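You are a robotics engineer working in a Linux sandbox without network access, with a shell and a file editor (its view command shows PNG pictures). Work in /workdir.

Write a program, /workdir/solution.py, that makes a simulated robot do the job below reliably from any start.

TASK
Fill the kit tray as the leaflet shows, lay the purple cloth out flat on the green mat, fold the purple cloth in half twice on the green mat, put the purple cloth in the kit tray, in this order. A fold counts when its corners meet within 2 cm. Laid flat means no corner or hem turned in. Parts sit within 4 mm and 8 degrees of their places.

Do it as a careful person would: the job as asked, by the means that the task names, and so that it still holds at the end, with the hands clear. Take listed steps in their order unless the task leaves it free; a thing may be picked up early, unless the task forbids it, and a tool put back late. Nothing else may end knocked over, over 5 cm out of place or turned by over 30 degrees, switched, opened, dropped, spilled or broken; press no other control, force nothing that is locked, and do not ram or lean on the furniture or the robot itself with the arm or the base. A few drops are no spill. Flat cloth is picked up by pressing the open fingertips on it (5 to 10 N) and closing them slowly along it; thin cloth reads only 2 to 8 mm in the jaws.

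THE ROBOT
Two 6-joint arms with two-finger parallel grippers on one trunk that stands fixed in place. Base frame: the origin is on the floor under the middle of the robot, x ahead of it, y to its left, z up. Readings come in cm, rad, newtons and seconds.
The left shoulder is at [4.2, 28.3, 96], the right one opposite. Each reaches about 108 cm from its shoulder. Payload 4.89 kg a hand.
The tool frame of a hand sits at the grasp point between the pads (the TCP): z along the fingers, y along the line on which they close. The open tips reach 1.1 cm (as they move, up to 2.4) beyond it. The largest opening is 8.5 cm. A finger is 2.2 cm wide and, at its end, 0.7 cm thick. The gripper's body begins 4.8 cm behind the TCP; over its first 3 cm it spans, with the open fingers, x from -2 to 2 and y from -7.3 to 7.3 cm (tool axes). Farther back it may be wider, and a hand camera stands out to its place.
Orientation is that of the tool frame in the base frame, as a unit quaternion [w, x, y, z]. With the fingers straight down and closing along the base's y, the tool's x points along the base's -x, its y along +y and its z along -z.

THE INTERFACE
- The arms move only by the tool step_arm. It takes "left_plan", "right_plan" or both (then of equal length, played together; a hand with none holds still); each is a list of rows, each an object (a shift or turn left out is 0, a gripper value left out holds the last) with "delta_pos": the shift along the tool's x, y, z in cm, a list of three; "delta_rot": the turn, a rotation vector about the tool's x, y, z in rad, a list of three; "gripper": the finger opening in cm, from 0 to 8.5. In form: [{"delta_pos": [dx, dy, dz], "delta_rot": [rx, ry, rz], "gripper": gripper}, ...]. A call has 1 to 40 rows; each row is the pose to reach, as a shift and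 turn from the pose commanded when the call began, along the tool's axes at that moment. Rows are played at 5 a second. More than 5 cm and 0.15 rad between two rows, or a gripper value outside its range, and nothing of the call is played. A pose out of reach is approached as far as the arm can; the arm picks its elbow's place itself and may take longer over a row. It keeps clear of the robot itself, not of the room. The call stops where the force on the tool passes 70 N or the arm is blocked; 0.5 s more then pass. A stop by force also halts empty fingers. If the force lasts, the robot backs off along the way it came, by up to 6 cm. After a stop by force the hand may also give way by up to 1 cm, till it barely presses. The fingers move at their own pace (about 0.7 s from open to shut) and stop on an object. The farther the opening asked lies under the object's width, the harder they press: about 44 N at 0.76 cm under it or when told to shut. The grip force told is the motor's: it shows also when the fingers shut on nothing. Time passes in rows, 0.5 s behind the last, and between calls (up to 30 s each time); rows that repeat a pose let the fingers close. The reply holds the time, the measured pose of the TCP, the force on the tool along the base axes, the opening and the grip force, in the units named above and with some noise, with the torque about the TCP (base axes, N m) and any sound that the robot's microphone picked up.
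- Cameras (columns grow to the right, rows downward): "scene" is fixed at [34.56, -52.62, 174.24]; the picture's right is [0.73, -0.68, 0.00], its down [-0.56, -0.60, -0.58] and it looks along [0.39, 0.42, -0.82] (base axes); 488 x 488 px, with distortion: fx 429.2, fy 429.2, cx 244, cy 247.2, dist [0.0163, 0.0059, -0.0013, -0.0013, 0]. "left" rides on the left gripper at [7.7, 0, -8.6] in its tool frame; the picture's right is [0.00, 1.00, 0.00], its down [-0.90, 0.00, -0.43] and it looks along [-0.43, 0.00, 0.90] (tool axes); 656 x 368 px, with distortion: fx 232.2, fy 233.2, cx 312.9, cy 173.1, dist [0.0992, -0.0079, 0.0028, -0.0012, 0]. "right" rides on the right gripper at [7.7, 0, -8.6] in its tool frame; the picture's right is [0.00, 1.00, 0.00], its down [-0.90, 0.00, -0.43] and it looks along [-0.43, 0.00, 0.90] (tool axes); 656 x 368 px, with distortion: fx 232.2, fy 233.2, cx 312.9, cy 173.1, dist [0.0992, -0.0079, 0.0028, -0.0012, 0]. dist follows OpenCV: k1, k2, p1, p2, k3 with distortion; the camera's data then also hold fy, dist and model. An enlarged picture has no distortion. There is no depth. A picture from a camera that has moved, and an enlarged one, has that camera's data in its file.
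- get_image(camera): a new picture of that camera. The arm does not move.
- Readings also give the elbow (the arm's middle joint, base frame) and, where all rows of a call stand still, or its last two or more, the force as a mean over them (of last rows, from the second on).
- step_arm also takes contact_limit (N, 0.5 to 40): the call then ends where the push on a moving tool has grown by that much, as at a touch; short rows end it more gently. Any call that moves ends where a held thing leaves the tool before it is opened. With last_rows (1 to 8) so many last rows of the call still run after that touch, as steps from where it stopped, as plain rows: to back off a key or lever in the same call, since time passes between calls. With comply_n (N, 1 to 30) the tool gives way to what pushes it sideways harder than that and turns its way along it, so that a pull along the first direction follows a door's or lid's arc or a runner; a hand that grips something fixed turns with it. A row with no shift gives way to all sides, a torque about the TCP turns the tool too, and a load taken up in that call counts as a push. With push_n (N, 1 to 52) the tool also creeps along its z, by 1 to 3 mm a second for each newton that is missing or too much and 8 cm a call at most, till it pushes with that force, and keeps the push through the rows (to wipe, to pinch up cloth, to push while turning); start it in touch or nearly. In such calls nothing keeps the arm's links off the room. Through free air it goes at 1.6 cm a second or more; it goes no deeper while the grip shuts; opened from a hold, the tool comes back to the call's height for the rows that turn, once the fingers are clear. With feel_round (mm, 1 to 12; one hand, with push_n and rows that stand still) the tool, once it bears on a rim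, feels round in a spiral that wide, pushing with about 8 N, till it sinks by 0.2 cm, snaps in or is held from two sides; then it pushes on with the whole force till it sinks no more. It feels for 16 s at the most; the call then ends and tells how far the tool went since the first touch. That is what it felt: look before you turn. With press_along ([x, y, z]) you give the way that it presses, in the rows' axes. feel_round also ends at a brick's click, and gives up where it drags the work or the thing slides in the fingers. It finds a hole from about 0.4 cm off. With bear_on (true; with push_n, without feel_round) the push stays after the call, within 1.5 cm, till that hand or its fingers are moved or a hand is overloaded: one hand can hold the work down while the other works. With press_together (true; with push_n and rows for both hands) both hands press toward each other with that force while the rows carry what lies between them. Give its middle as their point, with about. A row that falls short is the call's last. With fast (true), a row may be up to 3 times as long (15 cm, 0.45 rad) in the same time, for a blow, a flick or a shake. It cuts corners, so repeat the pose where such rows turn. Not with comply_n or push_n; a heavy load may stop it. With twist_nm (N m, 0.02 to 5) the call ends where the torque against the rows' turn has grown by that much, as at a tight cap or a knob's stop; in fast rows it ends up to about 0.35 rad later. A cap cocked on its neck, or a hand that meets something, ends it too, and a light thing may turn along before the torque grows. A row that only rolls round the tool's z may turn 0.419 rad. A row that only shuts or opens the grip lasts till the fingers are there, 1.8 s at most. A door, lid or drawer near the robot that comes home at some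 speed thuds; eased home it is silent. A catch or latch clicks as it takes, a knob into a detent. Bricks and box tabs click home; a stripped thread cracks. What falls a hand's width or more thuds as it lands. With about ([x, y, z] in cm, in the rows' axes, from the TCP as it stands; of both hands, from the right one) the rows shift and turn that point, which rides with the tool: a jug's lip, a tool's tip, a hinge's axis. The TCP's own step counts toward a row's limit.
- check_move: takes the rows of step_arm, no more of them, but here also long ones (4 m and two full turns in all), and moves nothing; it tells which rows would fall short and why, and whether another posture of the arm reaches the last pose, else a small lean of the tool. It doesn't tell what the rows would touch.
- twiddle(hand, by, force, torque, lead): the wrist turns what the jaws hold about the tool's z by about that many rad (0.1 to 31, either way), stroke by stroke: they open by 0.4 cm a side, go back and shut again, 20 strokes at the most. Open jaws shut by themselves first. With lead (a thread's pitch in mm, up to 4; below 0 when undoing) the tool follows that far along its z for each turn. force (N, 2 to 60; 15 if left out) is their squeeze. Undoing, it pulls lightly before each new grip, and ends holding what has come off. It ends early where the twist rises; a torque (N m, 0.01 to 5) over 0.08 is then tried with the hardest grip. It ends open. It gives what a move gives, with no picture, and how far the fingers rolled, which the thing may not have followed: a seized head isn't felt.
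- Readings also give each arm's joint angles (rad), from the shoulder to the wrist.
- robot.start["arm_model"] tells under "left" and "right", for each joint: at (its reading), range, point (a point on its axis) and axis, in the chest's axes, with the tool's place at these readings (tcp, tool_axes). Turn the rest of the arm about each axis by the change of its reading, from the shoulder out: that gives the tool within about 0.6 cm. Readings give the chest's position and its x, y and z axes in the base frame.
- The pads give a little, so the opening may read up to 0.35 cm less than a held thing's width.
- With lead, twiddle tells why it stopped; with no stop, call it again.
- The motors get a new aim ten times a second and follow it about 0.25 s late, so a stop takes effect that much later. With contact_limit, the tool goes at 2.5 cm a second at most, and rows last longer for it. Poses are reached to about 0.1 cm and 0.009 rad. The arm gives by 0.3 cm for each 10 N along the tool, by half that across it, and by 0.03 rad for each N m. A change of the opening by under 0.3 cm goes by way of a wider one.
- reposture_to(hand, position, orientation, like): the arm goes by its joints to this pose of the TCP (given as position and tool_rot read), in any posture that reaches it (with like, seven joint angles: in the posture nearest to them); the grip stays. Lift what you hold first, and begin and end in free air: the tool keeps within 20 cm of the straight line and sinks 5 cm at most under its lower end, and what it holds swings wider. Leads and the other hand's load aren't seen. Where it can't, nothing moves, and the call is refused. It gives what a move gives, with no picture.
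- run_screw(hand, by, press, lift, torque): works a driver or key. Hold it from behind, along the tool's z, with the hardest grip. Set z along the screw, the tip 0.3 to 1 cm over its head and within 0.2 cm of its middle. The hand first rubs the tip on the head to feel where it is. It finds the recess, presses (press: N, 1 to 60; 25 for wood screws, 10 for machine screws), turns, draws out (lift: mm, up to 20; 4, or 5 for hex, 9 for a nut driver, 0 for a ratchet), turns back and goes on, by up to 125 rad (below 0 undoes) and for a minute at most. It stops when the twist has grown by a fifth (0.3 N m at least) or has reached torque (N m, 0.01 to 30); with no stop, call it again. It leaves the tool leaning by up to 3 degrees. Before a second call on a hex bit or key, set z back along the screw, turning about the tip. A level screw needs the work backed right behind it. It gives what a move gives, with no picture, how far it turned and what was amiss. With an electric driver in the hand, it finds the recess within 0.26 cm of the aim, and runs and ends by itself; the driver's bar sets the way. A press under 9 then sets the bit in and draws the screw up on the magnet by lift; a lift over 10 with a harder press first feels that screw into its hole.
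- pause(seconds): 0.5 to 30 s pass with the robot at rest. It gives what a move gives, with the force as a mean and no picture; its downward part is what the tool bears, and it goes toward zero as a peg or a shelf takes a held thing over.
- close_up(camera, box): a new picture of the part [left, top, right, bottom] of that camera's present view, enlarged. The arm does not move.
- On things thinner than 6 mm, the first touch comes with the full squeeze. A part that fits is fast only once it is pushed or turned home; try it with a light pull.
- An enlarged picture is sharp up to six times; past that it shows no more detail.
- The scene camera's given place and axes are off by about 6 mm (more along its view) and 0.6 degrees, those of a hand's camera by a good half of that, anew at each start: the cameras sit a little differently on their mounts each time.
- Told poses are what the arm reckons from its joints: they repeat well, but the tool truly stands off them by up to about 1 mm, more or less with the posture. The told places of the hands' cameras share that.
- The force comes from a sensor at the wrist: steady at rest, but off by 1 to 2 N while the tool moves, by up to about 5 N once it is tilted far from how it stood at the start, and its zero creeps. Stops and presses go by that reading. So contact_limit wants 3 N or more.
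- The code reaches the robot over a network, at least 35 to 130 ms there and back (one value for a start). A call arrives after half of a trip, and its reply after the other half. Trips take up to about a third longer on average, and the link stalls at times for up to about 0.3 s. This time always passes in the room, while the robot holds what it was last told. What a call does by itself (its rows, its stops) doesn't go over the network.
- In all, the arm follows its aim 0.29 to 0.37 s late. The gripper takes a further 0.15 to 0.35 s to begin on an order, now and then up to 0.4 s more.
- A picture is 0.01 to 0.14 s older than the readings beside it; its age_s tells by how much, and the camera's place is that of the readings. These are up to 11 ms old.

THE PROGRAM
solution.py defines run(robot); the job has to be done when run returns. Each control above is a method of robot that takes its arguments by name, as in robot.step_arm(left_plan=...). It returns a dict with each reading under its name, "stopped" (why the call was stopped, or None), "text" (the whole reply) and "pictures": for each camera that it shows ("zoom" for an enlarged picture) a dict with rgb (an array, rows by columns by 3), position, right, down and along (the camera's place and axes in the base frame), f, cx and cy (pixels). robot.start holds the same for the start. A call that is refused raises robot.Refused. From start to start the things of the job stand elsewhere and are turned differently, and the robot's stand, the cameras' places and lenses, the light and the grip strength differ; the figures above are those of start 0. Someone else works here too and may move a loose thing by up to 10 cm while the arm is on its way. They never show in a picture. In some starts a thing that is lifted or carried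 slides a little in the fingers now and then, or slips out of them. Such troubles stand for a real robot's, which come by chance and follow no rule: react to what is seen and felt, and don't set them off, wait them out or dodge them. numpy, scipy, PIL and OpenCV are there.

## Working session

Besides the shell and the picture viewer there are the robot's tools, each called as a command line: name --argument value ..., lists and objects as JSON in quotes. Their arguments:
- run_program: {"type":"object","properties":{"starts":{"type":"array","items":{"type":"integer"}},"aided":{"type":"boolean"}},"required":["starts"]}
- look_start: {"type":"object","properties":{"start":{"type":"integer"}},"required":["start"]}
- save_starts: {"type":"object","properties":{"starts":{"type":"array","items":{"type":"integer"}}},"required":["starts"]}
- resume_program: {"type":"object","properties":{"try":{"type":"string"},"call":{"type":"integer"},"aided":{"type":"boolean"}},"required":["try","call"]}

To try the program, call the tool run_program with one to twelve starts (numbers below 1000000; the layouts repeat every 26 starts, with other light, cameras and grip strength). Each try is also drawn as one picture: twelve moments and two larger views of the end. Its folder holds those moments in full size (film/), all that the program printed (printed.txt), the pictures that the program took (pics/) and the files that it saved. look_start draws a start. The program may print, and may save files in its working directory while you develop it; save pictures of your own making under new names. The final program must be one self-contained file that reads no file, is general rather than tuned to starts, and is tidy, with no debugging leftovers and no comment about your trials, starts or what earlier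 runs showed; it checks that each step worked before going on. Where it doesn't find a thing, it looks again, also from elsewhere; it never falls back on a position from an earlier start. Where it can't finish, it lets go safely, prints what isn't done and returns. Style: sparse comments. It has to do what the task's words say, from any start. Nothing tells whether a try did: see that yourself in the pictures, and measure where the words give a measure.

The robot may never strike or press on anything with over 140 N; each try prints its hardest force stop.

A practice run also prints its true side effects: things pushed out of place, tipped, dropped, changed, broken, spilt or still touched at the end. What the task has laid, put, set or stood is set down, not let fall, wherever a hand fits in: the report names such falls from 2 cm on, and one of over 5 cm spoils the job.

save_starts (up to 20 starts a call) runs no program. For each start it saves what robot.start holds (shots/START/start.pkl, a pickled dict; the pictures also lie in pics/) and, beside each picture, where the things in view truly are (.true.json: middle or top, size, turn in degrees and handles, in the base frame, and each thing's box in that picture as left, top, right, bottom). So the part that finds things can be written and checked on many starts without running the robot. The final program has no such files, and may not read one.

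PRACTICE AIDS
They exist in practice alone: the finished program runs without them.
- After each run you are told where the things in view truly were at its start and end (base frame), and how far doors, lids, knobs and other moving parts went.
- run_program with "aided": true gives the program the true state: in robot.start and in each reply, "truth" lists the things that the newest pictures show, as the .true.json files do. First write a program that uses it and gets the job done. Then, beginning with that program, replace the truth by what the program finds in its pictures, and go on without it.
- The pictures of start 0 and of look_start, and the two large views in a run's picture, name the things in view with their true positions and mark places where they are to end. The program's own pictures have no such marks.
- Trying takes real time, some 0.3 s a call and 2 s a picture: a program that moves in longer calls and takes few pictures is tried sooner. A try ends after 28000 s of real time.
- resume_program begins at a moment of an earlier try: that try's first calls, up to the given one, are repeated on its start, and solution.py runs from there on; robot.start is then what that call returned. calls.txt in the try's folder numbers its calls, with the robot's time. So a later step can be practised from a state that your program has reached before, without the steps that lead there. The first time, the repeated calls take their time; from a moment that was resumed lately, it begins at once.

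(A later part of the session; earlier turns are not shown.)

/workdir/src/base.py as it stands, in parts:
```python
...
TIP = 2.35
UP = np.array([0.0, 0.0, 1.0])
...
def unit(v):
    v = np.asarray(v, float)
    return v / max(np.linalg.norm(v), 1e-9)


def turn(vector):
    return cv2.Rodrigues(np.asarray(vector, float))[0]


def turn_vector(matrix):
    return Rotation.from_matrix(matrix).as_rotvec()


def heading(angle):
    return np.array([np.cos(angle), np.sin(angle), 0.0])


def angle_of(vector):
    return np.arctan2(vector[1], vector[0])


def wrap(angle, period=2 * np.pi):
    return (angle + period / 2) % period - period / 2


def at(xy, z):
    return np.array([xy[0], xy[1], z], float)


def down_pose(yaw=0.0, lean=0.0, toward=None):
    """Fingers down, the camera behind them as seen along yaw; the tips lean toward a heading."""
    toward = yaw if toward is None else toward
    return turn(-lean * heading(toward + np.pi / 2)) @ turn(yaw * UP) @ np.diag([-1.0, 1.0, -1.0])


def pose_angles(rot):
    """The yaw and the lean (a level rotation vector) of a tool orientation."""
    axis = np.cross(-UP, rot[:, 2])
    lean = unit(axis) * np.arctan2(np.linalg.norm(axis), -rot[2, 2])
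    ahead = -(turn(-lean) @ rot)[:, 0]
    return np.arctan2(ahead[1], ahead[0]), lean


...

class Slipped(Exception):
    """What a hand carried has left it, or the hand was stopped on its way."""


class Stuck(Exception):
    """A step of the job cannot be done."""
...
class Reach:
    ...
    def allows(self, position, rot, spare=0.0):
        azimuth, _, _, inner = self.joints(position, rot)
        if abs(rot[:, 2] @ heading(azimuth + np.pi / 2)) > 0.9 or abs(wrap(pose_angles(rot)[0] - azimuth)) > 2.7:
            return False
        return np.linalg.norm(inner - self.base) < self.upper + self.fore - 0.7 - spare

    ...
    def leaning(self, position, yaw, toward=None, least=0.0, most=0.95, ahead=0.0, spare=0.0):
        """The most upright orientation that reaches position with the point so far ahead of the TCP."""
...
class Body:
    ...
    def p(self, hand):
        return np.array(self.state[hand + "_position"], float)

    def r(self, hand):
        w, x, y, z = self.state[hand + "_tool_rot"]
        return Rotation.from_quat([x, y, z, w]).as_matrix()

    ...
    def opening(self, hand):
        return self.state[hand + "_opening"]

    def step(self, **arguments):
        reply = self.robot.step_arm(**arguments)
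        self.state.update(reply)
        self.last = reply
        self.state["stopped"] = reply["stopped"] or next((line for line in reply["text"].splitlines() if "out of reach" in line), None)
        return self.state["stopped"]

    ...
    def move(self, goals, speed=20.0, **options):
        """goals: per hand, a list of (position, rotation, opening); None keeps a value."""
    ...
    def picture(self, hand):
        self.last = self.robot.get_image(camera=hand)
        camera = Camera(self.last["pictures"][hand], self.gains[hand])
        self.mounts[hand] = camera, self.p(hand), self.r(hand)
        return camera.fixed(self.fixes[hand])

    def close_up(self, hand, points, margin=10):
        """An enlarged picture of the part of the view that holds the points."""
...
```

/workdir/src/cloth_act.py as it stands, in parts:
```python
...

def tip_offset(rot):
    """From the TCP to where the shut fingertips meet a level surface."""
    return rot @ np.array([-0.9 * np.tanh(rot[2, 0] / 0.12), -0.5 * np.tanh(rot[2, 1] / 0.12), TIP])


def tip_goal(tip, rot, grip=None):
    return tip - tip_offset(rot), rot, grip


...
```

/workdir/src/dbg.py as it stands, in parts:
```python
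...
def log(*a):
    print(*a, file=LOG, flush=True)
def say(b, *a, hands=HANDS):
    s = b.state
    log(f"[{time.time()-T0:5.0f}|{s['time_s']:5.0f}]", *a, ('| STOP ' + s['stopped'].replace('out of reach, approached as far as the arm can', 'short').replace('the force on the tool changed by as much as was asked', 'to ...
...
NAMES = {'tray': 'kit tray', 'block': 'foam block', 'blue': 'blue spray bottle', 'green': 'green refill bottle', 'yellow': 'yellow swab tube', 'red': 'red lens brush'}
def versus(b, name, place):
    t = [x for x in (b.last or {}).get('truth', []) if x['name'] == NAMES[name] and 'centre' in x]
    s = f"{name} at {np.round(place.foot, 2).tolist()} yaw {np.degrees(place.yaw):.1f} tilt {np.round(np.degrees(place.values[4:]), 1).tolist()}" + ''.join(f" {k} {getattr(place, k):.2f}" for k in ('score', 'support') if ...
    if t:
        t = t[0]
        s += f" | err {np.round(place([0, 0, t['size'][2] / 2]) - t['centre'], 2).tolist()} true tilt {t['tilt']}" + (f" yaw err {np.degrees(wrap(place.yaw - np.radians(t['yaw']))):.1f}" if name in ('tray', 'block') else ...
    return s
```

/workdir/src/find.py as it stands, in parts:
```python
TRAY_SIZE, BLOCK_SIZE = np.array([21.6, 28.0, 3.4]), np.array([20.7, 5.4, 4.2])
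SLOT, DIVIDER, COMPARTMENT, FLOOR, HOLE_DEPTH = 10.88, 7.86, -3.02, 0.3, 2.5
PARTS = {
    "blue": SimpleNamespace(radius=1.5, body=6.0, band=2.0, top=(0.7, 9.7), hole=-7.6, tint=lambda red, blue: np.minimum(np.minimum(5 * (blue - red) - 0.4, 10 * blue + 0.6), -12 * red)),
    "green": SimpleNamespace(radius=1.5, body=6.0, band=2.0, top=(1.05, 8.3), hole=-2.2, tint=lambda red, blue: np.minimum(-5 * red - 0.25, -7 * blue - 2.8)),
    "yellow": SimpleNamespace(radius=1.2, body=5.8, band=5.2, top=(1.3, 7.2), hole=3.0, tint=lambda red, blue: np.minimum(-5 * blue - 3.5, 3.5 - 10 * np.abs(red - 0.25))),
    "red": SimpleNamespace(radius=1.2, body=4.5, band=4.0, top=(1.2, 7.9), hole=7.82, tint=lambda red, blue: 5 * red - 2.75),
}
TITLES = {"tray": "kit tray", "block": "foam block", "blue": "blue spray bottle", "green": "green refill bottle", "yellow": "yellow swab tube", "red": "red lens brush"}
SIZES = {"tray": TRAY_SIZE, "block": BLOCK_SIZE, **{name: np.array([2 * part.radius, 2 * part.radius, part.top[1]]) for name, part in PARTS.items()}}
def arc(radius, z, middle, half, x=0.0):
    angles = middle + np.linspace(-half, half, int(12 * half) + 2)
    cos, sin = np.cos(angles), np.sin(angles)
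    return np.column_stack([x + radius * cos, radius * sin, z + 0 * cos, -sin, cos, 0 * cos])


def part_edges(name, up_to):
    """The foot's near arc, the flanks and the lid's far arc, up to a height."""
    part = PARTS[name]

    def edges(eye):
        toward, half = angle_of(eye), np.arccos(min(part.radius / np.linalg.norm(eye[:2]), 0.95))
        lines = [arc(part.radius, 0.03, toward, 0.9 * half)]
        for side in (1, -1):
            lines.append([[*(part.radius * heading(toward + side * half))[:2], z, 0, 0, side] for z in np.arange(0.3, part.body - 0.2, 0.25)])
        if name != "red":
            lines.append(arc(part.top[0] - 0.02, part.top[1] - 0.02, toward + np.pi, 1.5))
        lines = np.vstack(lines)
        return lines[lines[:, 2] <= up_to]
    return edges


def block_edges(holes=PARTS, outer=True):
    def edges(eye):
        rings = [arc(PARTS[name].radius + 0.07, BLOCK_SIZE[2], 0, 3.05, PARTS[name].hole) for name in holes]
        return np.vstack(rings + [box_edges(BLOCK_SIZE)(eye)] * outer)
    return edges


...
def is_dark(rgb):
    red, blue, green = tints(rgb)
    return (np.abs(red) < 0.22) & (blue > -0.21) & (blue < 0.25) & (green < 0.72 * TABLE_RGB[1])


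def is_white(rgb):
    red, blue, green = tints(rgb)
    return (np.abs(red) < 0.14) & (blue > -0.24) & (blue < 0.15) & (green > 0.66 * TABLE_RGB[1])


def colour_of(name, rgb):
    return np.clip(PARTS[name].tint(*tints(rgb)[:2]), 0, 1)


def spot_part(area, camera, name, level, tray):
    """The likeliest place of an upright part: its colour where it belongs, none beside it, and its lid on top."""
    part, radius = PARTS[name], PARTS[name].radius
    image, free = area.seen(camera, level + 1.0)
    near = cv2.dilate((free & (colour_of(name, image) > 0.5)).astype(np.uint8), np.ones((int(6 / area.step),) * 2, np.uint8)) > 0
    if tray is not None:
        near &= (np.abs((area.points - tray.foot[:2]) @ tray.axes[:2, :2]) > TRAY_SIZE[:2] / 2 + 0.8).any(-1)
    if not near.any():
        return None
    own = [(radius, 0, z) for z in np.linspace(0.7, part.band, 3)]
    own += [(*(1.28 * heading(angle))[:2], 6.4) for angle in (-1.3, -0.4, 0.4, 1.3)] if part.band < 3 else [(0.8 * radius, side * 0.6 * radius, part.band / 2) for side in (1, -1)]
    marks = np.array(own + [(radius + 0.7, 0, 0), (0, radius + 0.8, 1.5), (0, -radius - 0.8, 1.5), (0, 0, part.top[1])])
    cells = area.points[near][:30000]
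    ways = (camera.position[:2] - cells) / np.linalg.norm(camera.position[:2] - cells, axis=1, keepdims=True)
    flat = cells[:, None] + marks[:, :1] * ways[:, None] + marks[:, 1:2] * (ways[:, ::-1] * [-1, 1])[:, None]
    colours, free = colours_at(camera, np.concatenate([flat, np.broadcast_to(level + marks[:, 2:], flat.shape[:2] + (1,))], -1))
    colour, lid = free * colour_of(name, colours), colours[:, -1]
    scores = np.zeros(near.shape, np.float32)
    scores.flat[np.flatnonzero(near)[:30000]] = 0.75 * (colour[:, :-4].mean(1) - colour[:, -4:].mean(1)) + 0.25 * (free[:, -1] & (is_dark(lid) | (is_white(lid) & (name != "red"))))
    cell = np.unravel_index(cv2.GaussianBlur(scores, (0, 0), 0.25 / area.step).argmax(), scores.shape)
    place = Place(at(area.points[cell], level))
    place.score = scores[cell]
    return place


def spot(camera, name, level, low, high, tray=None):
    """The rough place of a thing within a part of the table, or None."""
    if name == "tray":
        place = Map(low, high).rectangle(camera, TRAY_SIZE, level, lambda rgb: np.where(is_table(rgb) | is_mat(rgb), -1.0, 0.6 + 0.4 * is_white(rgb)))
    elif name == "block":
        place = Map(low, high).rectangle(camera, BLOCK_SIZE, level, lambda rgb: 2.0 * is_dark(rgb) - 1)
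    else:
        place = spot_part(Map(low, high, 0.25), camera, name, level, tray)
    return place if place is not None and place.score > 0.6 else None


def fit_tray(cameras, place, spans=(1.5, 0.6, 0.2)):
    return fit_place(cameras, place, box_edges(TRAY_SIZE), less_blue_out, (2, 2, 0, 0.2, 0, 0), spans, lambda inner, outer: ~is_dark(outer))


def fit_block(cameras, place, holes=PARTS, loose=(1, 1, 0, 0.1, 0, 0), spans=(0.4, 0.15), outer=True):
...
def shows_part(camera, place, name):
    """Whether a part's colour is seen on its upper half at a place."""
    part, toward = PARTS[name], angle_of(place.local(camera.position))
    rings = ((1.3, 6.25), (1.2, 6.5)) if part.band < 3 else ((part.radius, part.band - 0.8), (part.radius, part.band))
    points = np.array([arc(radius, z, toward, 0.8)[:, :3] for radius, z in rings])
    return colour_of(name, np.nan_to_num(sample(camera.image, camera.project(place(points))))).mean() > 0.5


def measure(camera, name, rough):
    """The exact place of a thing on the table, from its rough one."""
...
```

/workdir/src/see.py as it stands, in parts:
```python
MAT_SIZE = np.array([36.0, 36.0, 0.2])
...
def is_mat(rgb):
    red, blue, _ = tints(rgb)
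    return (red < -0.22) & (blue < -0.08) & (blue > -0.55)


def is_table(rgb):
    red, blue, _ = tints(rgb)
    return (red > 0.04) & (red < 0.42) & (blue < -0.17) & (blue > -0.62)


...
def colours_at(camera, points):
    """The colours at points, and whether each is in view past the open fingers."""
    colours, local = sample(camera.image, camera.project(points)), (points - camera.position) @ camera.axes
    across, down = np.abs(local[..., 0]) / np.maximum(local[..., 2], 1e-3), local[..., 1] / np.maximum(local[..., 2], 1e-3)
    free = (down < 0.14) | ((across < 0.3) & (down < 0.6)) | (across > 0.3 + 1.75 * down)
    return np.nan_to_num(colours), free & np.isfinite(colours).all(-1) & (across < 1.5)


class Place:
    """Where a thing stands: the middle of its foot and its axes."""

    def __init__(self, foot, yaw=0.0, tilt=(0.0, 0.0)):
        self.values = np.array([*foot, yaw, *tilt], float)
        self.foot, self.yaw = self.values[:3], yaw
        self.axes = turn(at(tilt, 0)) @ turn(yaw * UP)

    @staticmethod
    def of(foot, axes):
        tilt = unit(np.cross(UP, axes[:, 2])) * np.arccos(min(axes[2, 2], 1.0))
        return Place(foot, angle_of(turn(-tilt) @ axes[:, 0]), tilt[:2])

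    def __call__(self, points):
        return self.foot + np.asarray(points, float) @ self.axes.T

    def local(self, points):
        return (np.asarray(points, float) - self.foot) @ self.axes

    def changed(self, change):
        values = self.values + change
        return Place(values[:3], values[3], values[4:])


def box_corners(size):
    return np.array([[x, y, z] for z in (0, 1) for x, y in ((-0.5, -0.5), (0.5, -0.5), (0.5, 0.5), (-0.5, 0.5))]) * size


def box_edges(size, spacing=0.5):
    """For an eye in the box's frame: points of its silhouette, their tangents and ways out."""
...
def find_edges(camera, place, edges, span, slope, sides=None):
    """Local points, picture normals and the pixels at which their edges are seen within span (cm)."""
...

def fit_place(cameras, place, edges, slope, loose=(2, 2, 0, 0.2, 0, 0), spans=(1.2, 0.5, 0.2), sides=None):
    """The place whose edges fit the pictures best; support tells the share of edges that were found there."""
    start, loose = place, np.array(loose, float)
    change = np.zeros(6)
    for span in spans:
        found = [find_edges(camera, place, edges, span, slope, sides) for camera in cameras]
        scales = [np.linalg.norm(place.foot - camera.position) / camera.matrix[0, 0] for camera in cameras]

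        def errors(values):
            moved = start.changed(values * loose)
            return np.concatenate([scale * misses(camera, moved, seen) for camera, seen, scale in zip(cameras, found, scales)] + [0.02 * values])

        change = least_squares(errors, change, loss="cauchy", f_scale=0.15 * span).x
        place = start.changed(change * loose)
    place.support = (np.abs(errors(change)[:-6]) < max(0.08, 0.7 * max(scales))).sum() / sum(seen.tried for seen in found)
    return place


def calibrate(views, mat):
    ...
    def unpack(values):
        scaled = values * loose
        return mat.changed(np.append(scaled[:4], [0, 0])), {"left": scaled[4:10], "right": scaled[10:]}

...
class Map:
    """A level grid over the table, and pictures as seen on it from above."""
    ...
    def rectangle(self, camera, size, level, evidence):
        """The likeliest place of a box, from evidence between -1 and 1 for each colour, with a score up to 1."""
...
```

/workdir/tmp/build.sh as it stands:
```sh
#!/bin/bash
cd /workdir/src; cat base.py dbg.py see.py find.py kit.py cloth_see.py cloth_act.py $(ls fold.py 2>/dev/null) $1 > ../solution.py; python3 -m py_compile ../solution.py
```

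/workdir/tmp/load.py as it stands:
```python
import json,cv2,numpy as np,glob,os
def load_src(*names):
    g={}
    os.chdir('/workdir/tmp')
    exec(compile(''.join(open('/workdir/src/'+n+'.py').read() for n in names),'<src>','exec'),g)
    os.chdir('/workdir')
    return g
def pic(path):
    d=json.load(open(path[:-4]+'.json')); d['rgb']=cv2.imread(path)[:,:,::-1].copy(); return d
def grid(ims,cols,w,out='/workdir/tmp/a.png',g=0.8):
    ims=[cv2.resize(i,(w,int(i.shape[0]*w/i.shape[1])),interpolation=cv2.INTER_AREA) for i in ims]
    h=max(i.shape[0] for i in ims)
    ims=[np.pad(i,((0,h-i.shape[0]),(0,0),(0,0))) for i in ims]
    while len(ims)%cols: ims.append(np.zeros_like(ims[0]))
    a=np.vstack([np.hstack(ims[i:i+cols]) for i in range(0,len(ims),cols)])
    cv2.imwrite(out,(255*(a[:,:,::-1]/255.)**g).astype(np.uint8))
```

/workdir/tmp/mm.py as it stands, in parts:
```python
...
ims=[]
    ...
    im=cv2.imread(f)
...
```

```bash
cd /workdir; grep -hE "held|lowered|felt|aim" runs/034_start{0,2,9,13,16}/log.txt | sed -E 's/^\[[^]]*\] //; s/ at \[[^]]*\] yaw [^ ]* tilt \[[^]]*\]//; s/\| r p.*//; s/\| STOP.*//' | tr '\n' ';' | sed 's/;held block/\nheld block/g; s/;held \(blue\|green\|yellow\|red\)/\n  \1/g' | cut -c1-170
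```

```text
held block support 0.80 | err [0.02, -0.06, 0.06] true tilt 0 yaw err -0.2 moved [ 0.03 -0.04 -0.08] [-0.  0. -0.] 
held block support 0.82 | err [0.07, -0.09, 0.1] true tilt 0 yaw err 0.3 moved [-0.07  0.15  0.05] [-0.2 -0.  -0. ] ;lowered 0.47  
  blue support 0.95 | err [0.21, -0.12, 0.02] true tilt 0 moved [-0.08 -0.06  0.  ] [0. 0. 0.] 
  blue support 0.95 | err [0.0, 0.02, -0.04] true tilt 0 moved [0.15 0.08 0.  ] [0. 0. 0.] ;   aim off [-0.02 -0.03  3.  ];lowered -0.21 
  green support 0.95 | err [0.16, -0.07, 0.02] true tilt 0 moved [-0.03 -0.05  0.  ] [0. 0. 0.] 
  green support 0.97 | err [-0.0, 0.02, -0.06] true tilt 0 moved [ 0.18  0.06 -0.  ] [0. 0. 0.] ;   aim off [-0.01 -0.02  3.06];lowered -0.17 
  yellow support 0.97 | err [0.16, -0.07, -0.03] true tilt 1 moved [-0.11 -0.03  0.  ] [0. 0. 0.] 
  yellow support 1.00 | err [0.04, 0.01, -0.05] true tilt 0 moved [0.19 0.01 0.  ] [0. 0. 0.] ;   aim off [-0.02 -0.02  3.12];lowered -0.17 
  red support 0.97 | err [0.14, -0.12, 0.02] true tilt 0 moved [-0.  -0.1 -0. ] [0. 0. 0.] 
  red support 1.00 | err [-0.02, 0.08, -0.1] true tilt 0 moved [0.17 0.09 0.  ] [0. 0. 0.] ;   aim off [ 0.1  -0.01  3.09];lowered -0.17 
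held block support 0.81 | err [0.07, 0.03, 0.03] true tilt 0 yaw err 0.3 moved [-0.02  0.04 -0.01] [ 0.2 -0.2 -0.1] 
held block support 0.87 | err [0.0, 0.05, 0.03] true tilt 1 yaw err 0.2 moved [ 0.02 -0.02  0.52] [-0.4 -1.1 -0.1] ;lowered 0.53  
  blue support 0.92 | err [0.09, 0.06, 0.08] true tilt 0 moved [-0.12  0.1   0.  ] [0. 0. 0.] 
  blue support 1.00 | err [0.02, -0.08, 0.03] true tilt 0 moved [ 0.07 -0.08 -0.  ] [0. 0. 0.] ;   aim off [-0.01  0.13  3.1 ];lowered -0.07 
  green support 0.89 | err [0.11, 0.0, 0.08] true tilt 0 moved [-0.04  0.1  -0.  ] [0. 0. 0.] 
  green support 1.00 | err [0.04, 0.02, 0.01] true tilt 0 moved [ 0.07 -0.06  0.  ] [0. 0. 0.] ;   aim off [-0.01 -0.01  3.05];lowered -0.02 
  yellow support 0.95 | err [0.16, 0.05, 0.03] true tilt 0 moved [-0.09  0.05 -0.  ] [0. 0. 0.] 
  yellow support 1.00 | err [0.07, -0.02, 0.06] true tilt 1 moved [ 0.09 -0.03  0.  ] [0. 0. 0.] ;   aim off [-0.    0.04  3.09];lowered 0.02 
  red support 0.92 | err [0.1, 0.03, -0.02] true tilt 0 moved [0.02 0.03 0.  ] [0. 0. 0.] 
  red support 1.00 | err [0.06, 0.1, -0.0] true tilt 1 moved [-0.05 -0.08 -0.  ] [0. 0. 0.] ;   aim off [ 0.03 -0.1   3.17];lowered 0.05 
held block support 0.79 | err [0.08, 0.11, -0.04] true tilt 0 yaw err 0.3 moved [-0.05  0.07 -0.05] [ 0.3 -0.4  0.5] 
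held block support 0.80 | err [0.12, 0.05, -0.03] true tilt 1 yaw err -0.3 moved [ 0.02 -0.02  0.04] [-0.   0.1 -0. ] 
held block support 0.87 | err [-0.0, 0.07, -0.01] true tilt 0 yaw err 0.3 moved [-0.02  0.08 -0.09] [ 0.2 -0.2  0. ] 
held block support 0.84 | err [0.04, -0.07, -0.02] true tilt 2 yaw err 0.4 moved [ 0.09 -0.02  0.97] [-1.5  1.6 -0.2] ;lowered 0.49  
  yellow support 0.97 | err [0.15, -0.02, -0.1] true tilt 1 moved [-0.07  0.06 -0.  ] [0. 0. 0.] 
  yellow support 1.00 | err [0.06, 0.03, -0.06] true tilt 0 moved [ 0.06  0.03 -0.  ] [0. 0. 0.] ;   aim off [ 0.07 -0.04  3.04];lowered -0.13 
  red support 0.97 | err [0.11, 0.03, -0.15] true tilt 0 moved [-0.03  0.09 -0.  ] [0. 0. 0.] 
  red support 1.00 | err [0.07, 0.05, -0.08] true tilt 0 moved [ 0.09  0.01 -0.  ] [0. 0. 0.] ;   aim off [-0.03  0.07  3.09];lowered -0.16 
  blue support 0.84 | err [0.11, -0.02, -0.15] true tilt 0 moved [-0.11  0.07  0.  ] [0. 0. 0.] 
  blue support 0.97 | err [0.08, 0.07, -0.06] true tilt 0 moved [ 0.09  0.02 -0.  ] [0. 0. 0.] ;   aim off [0.01 0.06 3.05];lowered -0.18 
  green support 0.84 | err [0.13, 0.09, -0.15] true tilt 0 moved [-0.04  0.12 -0.  ] [0. 0. 0.] 
  green support 1.00 | err [0.12, 0.02, -0.06] true tilt 0 moved [ 0.03 -0.01 -0.  ] [0. 0. 0.] ;   aim off [-0.05 -0.11  3.01];lowered -0.14 
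held block support 0.85 | err [0.1, 0.06, -0.01] true tilt 0 yaw err 0.3 moved [ 0.01  0.04 -0.05] [-0.1  0.1  0. ] 
held block support 0.85 | err [0.07, 0.14, 0.01] true tilt 0 yaw err 0.4 moved [-0.14  0.16 -0.01] [-0.2 -0.3  0. ] ;lowered 0.55  
  green support 0.89 | err [0.13, 0.06, -0.11] true tilt 0 moved [ 0.01  0.13 -0.  ] [0. 0. 0.] 
  green support 0.97 | err [0.15, 0.06, -0.07] true tilt 0 moved [ 0.02 -0.02  0.  ] [0. 0. 0.] ;   aim off [-0.05  0.04  3.16];lowered -0.23 
  blue support 0.87 | err [0.14, 0.15, -0.11] true tilt 0 moved [-0.06  0.14 -0.  ] [0. 0. 0.] 
  blue support 0.95 | err [0.08, 0.17, -0.07] true tilt 0 moved [0.01 0.   0.  ] [0. 0. 0.] ;   aim off [-0.03 -0.08  3.08];lowered -0.2 
  yellow support 0.90 | err [0.18, 0.13, -0.06] true tilt 0 moved [-0.09  0.12 -0.  ] [0. 0. 0.] 
  yellow support 1.00 | err [0.07, 0.19, -0.07] true tilt 0 moved [0.02 0.02 0.  ] [0. 0. 0.] ;   aim off [ 0.02 -0.04  3.08];lowered -0.24 
  red support 0.92 | err [0.15, 0.2, -0.11] true tilt 0 moved [-0.03  0.16  0.  ] [0. 0. 0.] 
  red support 0.95 | err [0.11, 0.1, -0.07] true tilt 0 moved [ 0.07 -0.03 -0.  ] [0. 0. 0.] ;   aim off [-0.08 -0.02  3.12];lowered -0.2 
held block support 0.53 | err [-0.1, 0.17, -0.08] true tilt 0 yaw err 0.1 moved [-0.01  0.04 -0.06] [ 0.2 -0.3  0.4] 
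held block support 0.53 | err [-0.12, 0.22, -0.04] true tilt 1 yaw err -0.2 moved [ 0.15  0.1  -0.02] [-0.2  0.1 -0.1] ;lowered 0.51  
  blue support 0.84 | err [-0.05, 0.2, -0.09] true tilt 0 moved [-0.05  0.14  0.  ] [0. 0. 0.] 
  blue support 0.95 | err [-0.1, 0.23, -0.13] true tilt 0 moved [ 0.02  0.05 -0.  ] [0. 0. 0.] ;   aim off [-0.03  0.05  3.13];lowered -0.22 
  green support 0.84 | err [0.01, 0.18, -0.09] true tilt 0 moved [-0.06  0.14  0.  ] [0. 0. 0.] 
  green support 1.00 | err [-0.06, 0.19, -0.19] true tilt 0 moved [-0.02  0.01  0.  ] [0. 0. 0.] ;   aim off [0.06 0.04 3.12];lowered -0.23 
  yellow support 0.97 | err [-0.02, 0.12, -0.14] true tilt 0 moved [-0.05  0.14 -0.  ] [0. 0. 0.] 
  yellow support 1.00 | err [-0.05, 0.09, -0.08] true tilt 0 moved [ 0.04 -0.02 -0.  ] [0. 0. 0.] ;   aim off [ 0.05 -0.06  3.11];lowered -0.21 
  red support 0.97 | err [-0.01, 0.19, -0.19] true tilt 0 moved [-0.05  0.15  0.  ] [0. 0. 0.] 
  red support 1.00 | err [-0.1, 0.16, -0.11] true tilt 0 moved [ 0.01 -0.01  0.  ] [0. 0. 0.] ;   aim off [0.02 0.12 3.07];lowered -0.19 ;
```

```bash
cd /workdir; P=runs/034_start4/pics; ls $P | grep png | tail -12 | tr '\n' ' '; python3 tmp/mm.py tmp/a.png 2 656 $(ls $P/*right.png | tail -4); tail -22 runs/034_start4/calls.txt | head -12
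```

```text
115_right.png 117_right.png 119_right.png 121_right.png 124_right.png 126_right.png 128_right.png 131_right.png 133_right.png 135_right.png 137_right.png 140_right.png 94 149.4 s step_arm
95 149.5 s get_image
96 151.5 s step_arm
97 151.6 s get_image
98 153.8 s step_arm
99 153.9 s get_image
100 157.0 s step_arm
101 157.1 s get_image
102 160.5 s step_arm
103 160.6 s get_image
104 163.1 s step_arm
105 163.2 s get_image
```

View /workdir/tmp/a.png

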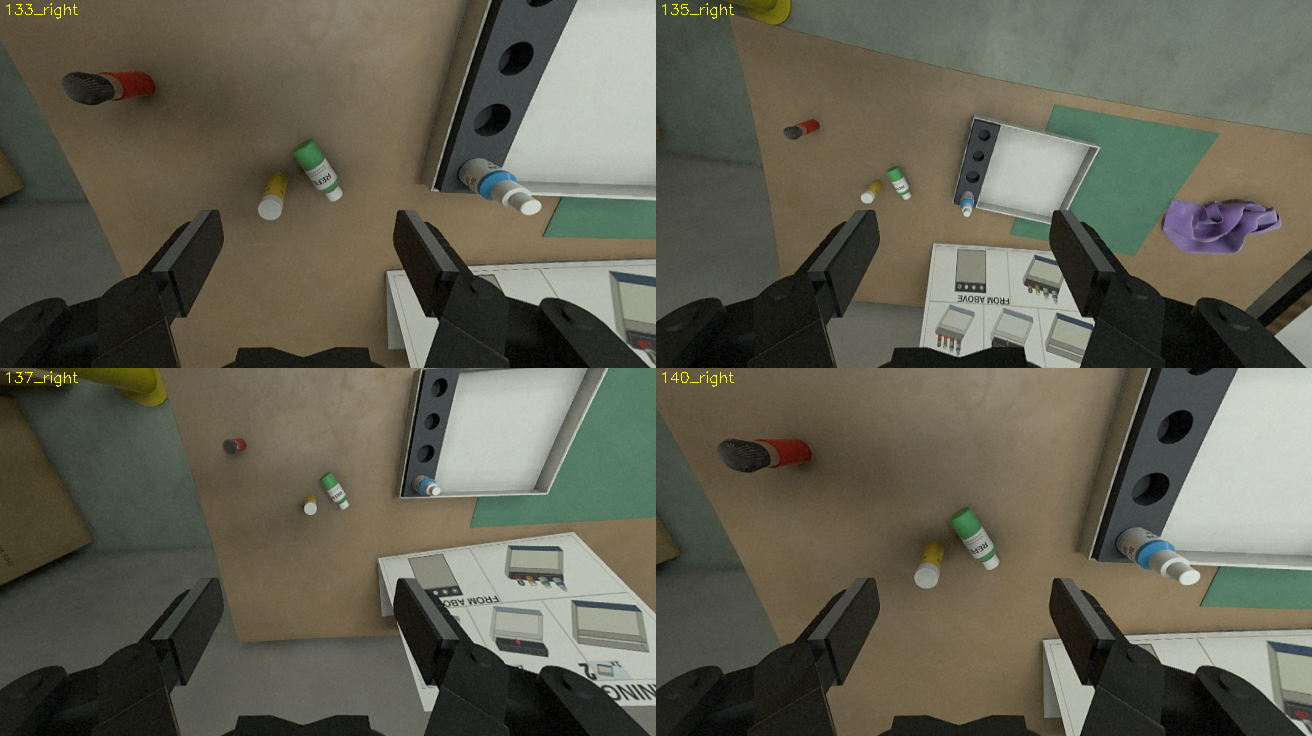

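```bash
cd /workdir/src; python3 - <<'E'
s=open('see.py').read()
i=s.index('class Place:'); j=s.index('def box_corners')
s=s[:i]+'''class Place:
    """Where a thing is: the middle of its foot and its axes, or for a level thing its yaw."""

    def __init__(self, foot, axes=0.0):
        self.foot, self.axes = np.array(foot, float), axes if np.ndim(axes) else turn(axes * UP)
        self.yaw, self.upright = angle_of(self.axes[:, 0]), self.axes[2, 2] > 0.7

    def __call__(self, points):
        return self.foot + np.asarray(points, float) @ self.axes.T

    def local(self, points):
        return (np.asarray(points, float) - self.foot) @ self.axes

    def changed(self, shift, twist=(0, 0, 0)):
        return Place(self.foot + shift, turn(twist) @ self.axes)


'''+s[j:]
s=s.replace("loose=(2, 2, 0, 0.2, 0, 0)","loose=(2, 2, 0, 0, 0, 0.2)")
s=s.replace("moved = start.changed(values * loose)","moved = start.changed(*(values * loose).reshape(2, 3))").replace("place = start.changed(change * loose)","place = start.changed(*(change * loose).reshape(2, 3))")
s=s.replace("mat.changed(np.append(scaled[:4], [0, 0]))","mat.changed(scaled[:3], scaled[3] * UP)")
open('see.py','w').write(s)

s=open('dbg.py').read()
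s=s.replace("""tilt {np.round(np.degrees(place.values[4:]), 1).tolist()}\"""","""tilt {np.degrees(np.arccos(min(1, place.axes[2, 2]))):.1f}\"""")
open('dbg.py','w').write(s)

s=open('find.py').read()
i=s.index('def part_edges'); j=s.index('def block_edges')
s=s[:i]+'''def part_edges(name, up_to):
    """The outline of a part's foot, flanks and lid, up to a height."""
    part = PARTS[name]

    def edges(eye):
        toward, half = angle_of(eye), np.arccos(min(part.radius / np.linalg.norm(eye[:2]), 0.95))
        lines = [arc(part.radius, 0.03, toward + np.pi * (eye[2] < 0), 0.9 * half)]
        for side in (1, -1):
            lines.append([[*(part.radius * heading(toward + side * half))[:2], z, 0, 0, side] for z in np.arange(0.3, part.body - 0.2, 0.25)])
        if name != "red":
            lines.append(arc(part.top[0] - 0.02, part.top[1] - 0.02, toward + np.pi * (eye[2] > part.top[1]), 1.5))
        lines = np.vstack(lines)
        return lines[lines[:, 2] <= up_to]
    return edges


'''+s[j:]
i=s.index('def spot_part'); j=s.index('def shows_part')
s=s[:i]+'''def spot_part(area, camera, name, level, tray, axes):
    """The likeliest place of a part along one of the axes: its colour where it belongs, none beside it, its lid on top."""
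    part, radius = PARTS[name], PARTS[name].radius
    image, free = area.seen(camera, level + 1.0)
    near = cv2.dilate((free & (colour_of(name, image) > 0.5)).astype(np.uint8), np.ones((int(5 / area.step),) * 2, np.uint8)) > 0
    if tray is not None:
        near &= np.abs((np.abs((area.points - tray.foot[:2]) @ tray.axes[:2, :2]) - TRAY_SIZE[:2] / 2).max(-1)) > 0.8
    cells, best = np.flatnonzero(near)[:20000], None
    if not len(cells):
        return None
    own = [(radius, 0, z) for z in np.linspace(0.7, part.band, 3)]
    own += [(*(1.25 * heading(angle))[:2], 6.35) for angle in (-1.0, -0.3, 0.3, 1.0)] if part.band < 3 else [(0.8 * radius, side * 0.6 * radius, part.band / 2) for side in (1, -1)]
    marks = np.array(own + [(radius + 0.4, 0, -0.7), (0, radius + 0.8, 1.5), (0, -radius - 0.8, 1.5), (0, 0, part.top[1] - 0.4)])
    for axis in axes:
        feet = np.column_stack([area.points.reshape(-1, 2)[cells], np.full(len(cells), level + radius * (1 - axis[2]))])
        across = np.cross(axis, camera.position - feet)
        across /= np.linalg.norm(across, axis=1, keepdims=True)
        colours, free = colours_at(camera, feet[:, None] + marks[:, :1] * np.cross(across, axis)[:, None] + marks[:, 1:2] * across[:, None] + marks[:, 2:] * axis)
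        colour, lid, scores = free * colour_of(name, colours), colours[:, -1], np.zeros(near.shape, np.float32)
        scores.flat[cells] = 0.75 * (colour[:, :-4].mean(1) - colour[:, -4:].mean(1)) + 0.25 * (free[:, -1] & (is_dark(lid) | (is_white(lid) & (name != "red"))))
        rank = cv2.GaussianBlur(scores, (0, 0), 0.25 / area.step).flat[cells]
        if best is None or rank.max() > best.rank:
            best = Place(feet[rank.argmax()], turn(np.pi / 2 * np.cross(UP, axis)))
            best.rank, best.score = rank.max(), scores.flat[cells[rank.argmax()]]
    return best


def spot(camera, name, level, low, high, tray=None, fallen=False):
    """Rough places that a thing may have within a part of the table, the likeliest first."""
    if name == "tray":
        places = [Map(low, high).rectangle(camera, TRAY_SIZE, level, lambda rgb: np.where(is_table(rgb) | is_mat(rgb), -1.0, 0.6 + 0.4 * is_white(rgb)))]
    elif name == "block":
        places = [Map(low, high).rectangle(camera, BLOCK_SIZE, level, lambda rgb: 2.0 * is_dark(rgb) - 1)]
    else:
        ways = [[UP]] + [[heading(angle) for angle in np.arange(0, 6.2, 0.2)]] * fallen
        places = [spot_part(Map(low, high, 0.25), camera, name, level, tray, axes) for axes in ways]
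    return sorted((place for place in places if place is not None and place.score > 0.6), key=lambda place: -place.score)


def overlap(tray, mat):
    """How far the tray reaches over the mat's right edge."""
    return tray(box_corners(TRAY_SIZE))[:4, 1].max() - (mat.foot[1] - MAT_SIZE[1] / 2)


def resting(tray, mat):
    """The tray as it rests on the table, and on the mat's edge where it reaches over that."""
    tray = Place(at(tray.foot, mat.foot[2]), tray.yaw)
    half, over = tray(box_corners(TRAY_SIZE))[:, 1].max() - tray.foot[1], overlap(tray, mat)
    slope = MAT_SIZE[2] / max(2 * half - over, half) * (over > 0)
    return tray.changed(slope * half * UP, (slope, 0, 0))


def fit_tray(camera, place, mat, spans=(1.5, 0.6, 0.2)):
    for span in spans:
        place = fit_place([camera], resting(place, mat), box_edges(TRAY_SIZE), any_step, spans=(span,), sides=lambda inner, outer: is_table(outer) | is_mat(outer))
    return place


def fit_block(cameras, place, holes=PARTS, loose=(1, 1, 0, 0, 0, 0.1), spans=(0.4, 0.15), outer=True):
    return fit_place(cameras, place, block_edges(holes, outer), brighter_out, loose, spans)


def fit_part(camera, place, name, up_to=np.inf, spans=(0.7, 0.3, 0.12)):
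    return fit_place([camera], place, part_edges(name, up_to), any_step, (2, 2, 0, 0, 0, 0 if place.upright else 0.3), spans)


'''+s[j:]
i=s.index('def measure')
s=s[:i]+'''def measure(camera, name, rough, mat):
    """The exact place of a thing on the table, from its rough one."""
    if name == "tray":
        place = fit_tray(camera, rough, mat)
        turns = [fit_tray(camera, place.changed(0, half * UP), mat, (0.2,)) for half in (0, np.pi)]
        return max(turns, key=lambda turned: find_edges(camera, turned, divider_line, 0.25, less_blue_out).strength.sum())
    if name == "block":
        place = fit_place([camera], rough, box_edges(BLOCK_SIZE), brighter_out, spans=(1.5, 0.6, 0.2))
        return max((fit_block([camera], place.changed(shift * place.axes[:, 0], half * UP)) for shift in (-0.8, 0, 0.8) for half in (0, np.pi)), key=lambda fitted: fitted.support)
    return fit_part(camera, rough, name)
'''
open('find.py','w').write(s)

s=open('cloth_act.py').read()
i=s.index('def tip_offset'); j=s.index('def tip_goal')
t=s[i:j]; s=s[:i]+s[j:]
open('cloth_act.py','w').write(s)
s=open('base.py').read()
s=s.replace('class Slipped(Exception)',t+'class Slipped(Exception)')
open('base.py','w').write(s)
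E
cat > kit.py <<'E'


PART_GRIP, BLOCK_GRIP, WALL_GRIP = 5.6, 4.4, 4.0
HOVER = {"tray": 30.0}


def hand_shape(width):
    """Rows of x, y, z and radius, in the tool's frame, that cover the hand at an opening; the pads come first."""
    half, tip = width / 2, np.sqrt(5.7 ** 2 - (width / 2 - 0.5) ** 2) - 3.3
    finger = [(x, half + 0.35, tip - z, 0.45) for x in (-0.7, 0.7) for z in (0.4, 1.6, 2.8)]
    finger += [(0, half + 1.3, tip - 4.4, 1.4), (0, half / 2 + 3.4, -4.5, 1.6), (0, 4.3 + width / 10, -7, 2.2), (0, 1.5, -7, 2.2)]
    return np.array([(x, side * y, z, radius) for x, y, z, radius in finger for side in (1, -1)] + [(7.9, 0, -9.5, 2.2), (0, 0, -11, 4.0), (0, 0, -15, 5.5)])


def thing_shape(name):
    size = SIZES[name]
    if name in PARTS:
        return np.array([[0, 0, z, size[0] / 2] for z in np.linspace(1.5, size[2] - 1, 4)])
    corners = box_corners(size)[:4]
    return np.array([[*point[:2], 2.0, 0.0] for k in range(4) for point in np.linspace(corners[k - 1], corners[k], 16)])


def placed(shape, position, rot):
    return np.column_stack([position + shape[:, :3] @ rot.T, shape[:, 3]])


def moved_with(position, rot, start, end):
    """A pose after it has gone along with a thing from one place to another."""
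    change = end.axes @ start.axes.T
    return end.foot + change @ (position - start.foot), change @ rot


def distances(name, place, points):
    size, local = SIZES[name], place.local(points)
    if name in PARTS:
        beside = np.linalg.norm(local[:, :2], axis=1) - size[0] / 2
    else:
        beside = np.linalg.norm(np.maximum(np.abs(local[:, :2]) - size[:2] / 2, 0), axis=1)
    if name == "tray":
        beside = np.maximum(beside, 10.5 - np.abs(local[:, :2] - [0, COMPARTMENT]).max(1))
    return np.hypot(np.maximum(beside, 0), np.maximum(np.abs(local[:, 2] - size[2] / 2) - size[2] / 2, 0))


class Kit:
    """The right hand's work on the tray, the foam block and the parts."""

    def __init__(self, body, mat, edge):
        self.body, self.reach, self.mat, self.level, self.edge = body, body.reach["right"], mat, mat.foot[2], edge
        self.area = [edge, mat.foot[1] - 85], [edge + 55, mat.foot[1] + 25]
        self.places, self.packed, self.fallen, self.home, self.in_hand = {}, [], set(), None, None

    def pose(self):
        return self.body.p("right"), self.body.r("right")

    def go(self, position=None, rot=None, grip=None, **options):
        return self.body.go("right", position, rot, grip, **options)

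    def open(self, width):
        self.body.step(right_plan=[{"gripper": float(width)}])

    def reaches(self, position, rot):
        return abs(pose_angles(rot)[0]) < 2.7 and all(self.reach.allows(position + z * UP, rot) for z in (0, 8))

    def room(self, spheres, besides=()):
        """The least distance from spheres to the things whose places are known."""
        return min([(distances(name, place, spheres[:, :3]) - spheres[:, 3]).min() for name, place in self.places.items() if name not in besides] + [np.inf])

    def hand_room(self, position, rot, width, besides):
        spheres = placed(hand_shape(width), position, rot)
        return min(self.room(spheres, besides), (spheres[12:, 2] - spheres[12:, 3]).min() - self.level)

    def rise(self):
        position = self.pose()[0]
        if position[2] < self.level + 17:
            self.go(at(position, self.level + 18))

    def hover(self, point, height):
        yaw = self.reach.bearing(point)
        position = at(point[:2] - 3 * heading(yaw)[:2], self.level + height)
        while self.reach.leaning(position, yaw, most=0.5) is None:
            position = position - 2 * heading(yaw)
        self.rise()
        self.go(position, self.reach.leaning(position, yaw), 8.5, speed=24)

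    def loose(self):
        return [name for name in ("block", *PARTS) if name not in self.packed]

    def note(self, name, place):
        """Note a thing's place; what is packed goes along with the tray."""
        if name == "tray":
            for packed in self.packed:
                self.places[packed] = Place(*moved_with(self.places[packed].foot, self.places[packed].axes, self.places["tray"], place))
        self.places[name] = place

    def scan(self, names):
        """Take a picture; gives it, and the rough places that it shows for the things."""
        camera, seen = self.body.picture("right"), {}
        for name in names:
            places = spot(camera, name, self.level, *self.area, self.places.get("tray"), name in self.fallen)
            if places:
                seen[name] = places
                log('   scan', versus(self.body, name, places[0]))  #DBG
                if name not in self.places or (name != "tray" and np.linalg.norm(places[0].foot - self.places[name].foot) > 2):
                    self.places[name] = places[0]
        return camera, seen

    def search(self, names, first=0):
        """Look over the table from one lookout after another until the things have been seen."""
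        seen = {}
        for x, y in np.roll([(8, -36), (25, -54), (9, -62), (23, -20)], -first, 0):
            self.hover(np.array([self.edge + x, self.mat.foot[1] + y]), 44)
            seen.update(self.scan(names)[1])
            if len(seen) == len(names):
                break
        return seen

    def locate(self, name, others=()):
        """A thing's exact place, from a picture above it; if it is no longer there it is searched for."""
        rough = self.places.get(name)
        for attempt in range(6):
            rough = rough or self.search([name], attempt).get(name, [None])[0]
            if rough is not None:
                self.hover(rough(SIZES[name][2] / 2 * UP), HOVER.get(name, 20.0))
                camera, seen = self.scan(dict.fromkeys([name, *others]))
                if name in seen and all(np.linalg.norm(place.foot - rough.foot) > 6 for place in seen[name]):
                    rough = seen[name][0]
                    continue
                place = max((measure(camera, name, place, self.mat) for place in seen.get(name, [rough])), key=lambda place: place.support)
                say(self.body, 'locate', versus(self.body, name, place), hands=[])  #DBG
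                if place.support > 0.55:
                    self.note(name, place)
                    return place
            rough = None
            self.fallen.add(name)
        raise Stuck(f"the {TITLES[name]} was not found")

    def target(self, name):
        """Where the leaflet has a thing, by the places of the tray and of the block in it."""
        if name == "block":
            return Place(self.places["tray"]([0, SLOT, FLOOR]), self.places["tray"].axes)
        return Place(self.places["block"]([PARTS[name].hole, 0, BLOCK_SIZE[2] - HOLE_DEPTH]), self.places["block"].axes)

    def grip_poses(self, name, place):
        """(cost, lean, position, orientation) of the ways to take a thing that the arm reaches."""
        bearing = self.reach.bearing(place.foot)
        if not place.upright:
            for half in (0, np.pi):
                for lean in np.arange(-0.9, 0.5, 0.15):
                    rot = down_pose(wrap(angle_of(place.axes[:, 2]) + half), lean)
                    position = at(place([0, 0, 3.2]), place.foot[2] - PARTS[name].radius + 0.4) - tip_offset(rot)
                    if self.reaches(position, rot):
                        yield 0.5 * abs(lean), lean, position, rot
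            return
        if name == "block":
            ways = [(place([offset, 0, BLOCK_GRIP]), wrap(place.yaw + half), 0.15 * abs(offset)) for offset in np.arange(-8, 8.1, 2) for half in (0, np.pi)]
        else:
            ways = [(place([0, 0, PART_GRIP]), bearing + off, 0.0) for off in np.arange(-2.1, 2.11, 0.15)]
        for position, yaw, cost in ways:
            for lean in np.arange(0, 0.8, 0.04):
                rot = place.axes @ turn(-place.yaw * UP) @ down_pose(yaw, lean, yaw + np.pi * (np.cos(yaw - bearing) < 0))
                if self.reaches(position, rot):
                    yield cost + 4 * lean + 0.25 * abs(wrap(yaw - bearing)), lean, position, rot
                    break

    def grips(self, name, place):
        """The ways to take a thing at a place for which the hand has room, the best first."""
        found = []
        for cost, lean, position, rot in self.grip_poses(name, place):
            view = self.room(np.column_stack([np.linspace(place.foot + 2 * UP, position + rot @ [7.7, 0, -16], 9)[1:5], np.zeros(4)]), [name])
            for spare in (1.0, 0.6):
                width = SIZES[name][1] + 2 * spare
                room = self.hand_room(position, rot, width, [name])
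                if room > 0.1:
                    found.append(SimpleNamespace(cost=cost + 2 * max(1.5 - room, 0) + 0.4 * max(1.5 - view, 0) - spare, position=position, rot=rot, width=width, lean=lean))
                    break
        return sorted(found, key=lambda grip: grip.cost)

    def direct_grip(self, name, place):
        """The best upright grip with which a thing can go straight to its place in the tray, or None."""
        for grip in self.grips(name, place) if place.upright else ():
            if grip.lean == 0 and (name in PARTS or self.reaches(*moved_with(grip.position, grip.rot, place, self.target(name)))):
                return grip
        return None

    def free_spots(self, name, place, margin):
        """Points of the bare table within easy reach, the nearest to a thing first."""
        points = [np.array([x, y, self.level]) for x in np.arange(self.edge + 6, self.edge + 38, 3.0) for y in self.mat.foot[1] - np.arange(22, 72, 3.0)]
        points = [point for point in points if self.reach.allows(point + 14 * UP, down_pose(), 2.0) and self.room(np.array([[*(point + UP), 0]]), [name]) > margin]
        tray = self.places["tray"]
        return sorted((point for point in points if (np.abs(tray.local(point))[:2] > TRAY_SIZE[:2] / 2).any()), key=lambda point: np.linalg.norm(point - place.foot))

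    def stages(self, name, place, point):
        """The places at a point of the table that bring a thing a step nearer to being packed, the best first."""
        if name == "block":
            return [Place(point, place.yaw + yaw) for yaw in (0, 0.6, -0.6, 1.2, -1.2)]
        if place.upright:
            return [Place(point, place.axes)]
        stood = turn(np.pi / 2 * unit(np.cross(place.axes[:, 2], UP))) @ place.axes
        return [Place(point, turn((self.reach.bearing(point) + off - angle_of(place.axes[:, 2])) * UP) @ stood) for off in (0, 0.6, -0.6)]

    def staging(self, name, place):
        """A grip for a thing that cannot go straight to the tray, and a free place from which it can."""
        grips = self.grips(name, place)
        for margin in (7.0, 4.5, 2.5) if grips else ():
            for point in self.free_spots(name, place, margin + 1.5)[:40]:
                for stage in self.stages(name, place, point):
                    shape = placed(thing_shape(name), stage.foot, stage.axes)
                    if shape[:, 0].min() < self.edge + 3 or self.room(shape, [name]) < margin:
                        continue
                    for grip in grips:
                        end = moved_with(grip.position, grip.rot, place, stage)
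                        if end[1][2, 2] < -0.55 and self.reaches(*end) and self.hand_room(*end, grip.width, [name]) > 1:
                            if self.direct_grip(name, stage):
                                return grip, stage
                            break
        if not place.upright:
            for point in self.free_spots(name, place, 11)[:60]:
                for side in (1.2, -1.2):
                    stage = place.changed(point + PARTS[name].radius * UP - place.foot, (self.reach.bearing(point) + side - angle_of(place.axes[:, 2])) * UP)
                    for grip in grips:
                        end = moved_with(grip.position, grip.rot, place, stage)
                        if self.reaches(*end) and self.hand_room(*end, grip.width, [name]) > 1 and any(later.lean < -0.8 and later.rot[:, 2] @ stage.axes[:, 2] < 0 for later in self.grips(name, stage)):
                            return grip, stage
        raise Stuck(f"no way was found to take the {TITLES[name]}")

    def look_closely(self, name, place, spans, up_to=np.inf):
        camera = self.body.close_up("right", place(box_corners(SIZES[name] + 2)))
        place = fit_block([camera], place, spans=spans) if name == "block" else fit_part(camera, place, name, up_to, spans)
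        say(self.body, 'close look', versus(self.body, name, place), hands=[])  #DBG
        return place

    def pick(self, name, grip):
        """Take a thing, looking again on the way down; False if it has moved or is not in the fingers."""
        planned = self.places[name]
        say(self.body, 'grip', np.round(np.degrees([pose_angles(grip.rot)[0], grip.lean])), round(grip.cost, 2), grip.width, hands=[])  #DBG
        self.go(at(grip.position, self.level + 19), grip.rot, grip.width, speed=24)
        self.go(at(grip.position, self.level + 14))
        place = self.look_closely(name, planned, (0.6, 0.3, 0.12))
        if place.support < 0.45:
            return False
        position, rot = moved_with(grip.position, grip.rot, planned, place)
        self.go(at(position, self.level + 13.5), rot)
        if self.go(position, speed=12, contact_limit=4):
            say(self.body, 'barred', hands=['right'])  #DBG
            return False
        last = self.look_closely(name, place, (0.4, 0.15), 3.0 if place.upright else np.inf)
        if last.support < 0.35 or np.linalg.norm(last.foot - place.foot) > 0.6:
            return False
        self.open(0)
        say(self.body, 'gripped', hands=['right'])  #DBG
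        if not self.holds(name):
            self.open(grip.width)
            return False
        self.places[name], (position, rot) = place, self.pose()
        centred = rot.T @ (place.foot - position) * [1, 0, 1]
        self.in_hand = centred, rot.T @ place.axes
        return True

    def holds(self, name):
        return abs(self.body.opening("right") - SIZES[name][1]) < 0.6

    def carried(self):
        position, rot = self.pose()
        return Place(position + rot @ self.in_hand[0], rot @ self.in_hand[1])

    def look_at_held(self, name, also=np.zeros((0, 3))):
        """Measure how the thing sits in the fingers; gives the picture."""
        expected = self.carried()
        camera = self.body.close_up("right", np.vstack([expected(box_corners(SIZES[name] + [1, 1, 0])), also]))
        if name == "block":
            place = fit_block([camera], expected, loose=(1, 1, 1, 0.1, 0.1, 0.05), spans=(0.8, 0.4, 0.2, 0.1))
        else:
            place = fit_part(camera, expected, name, 3.0, (0.8, 0.25, 0.1))
        position, rot = self.pose()
        say(self.body, 'held', versus(self.body, name, place), 'moved', np.round(rot.T @ (place.foot - expected.foot), 2), np.round(np.degrees(rot.T @ turn_vector(place.axes @ expected.axes.T)), 1), hands=[])  #DBG
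        if place.support > 0.45:
            self.in_hand = rot.T @ (place.foot - position), rot.T @ place.axes
        return camera

    def bring(self, name, place, height, **options):
        """Move the held thing to so high over a place."""
        position, rot = moved_with(*self.pose(), self.carried(), place)
        stopped = self.go(position + height * (place.axes[:, 2] if place.upright else UP), rot, **options)
        if not self.holds(name):
            say(self.body, 'SLIPPED', hands=['right'])  #DBG
            raise Slipped
        return stopped

    def bring_over(self, name, place):
        """Lift the held thing clear of what lies on its way, and carry it over a place."""
        start = self.carried()
        way = np.linspace(start.foot, place.foot, 30)[:, :2]
        near = [other for other in self.places if other != name and np.linalg.norm(way - self.places[other].foot[:2], axis=1).min() < 9 + (SIZES[name][0] + SIZES[other][0]) / 2]
        top = max([self.level + 4.5] + [self.places[other].foot[2] + SIZES[other][2] for other in near]) + (2.0 if start.upright else 5.0)
        self.bring(name, start, max(top - start.foot[2], 0), speed=12)
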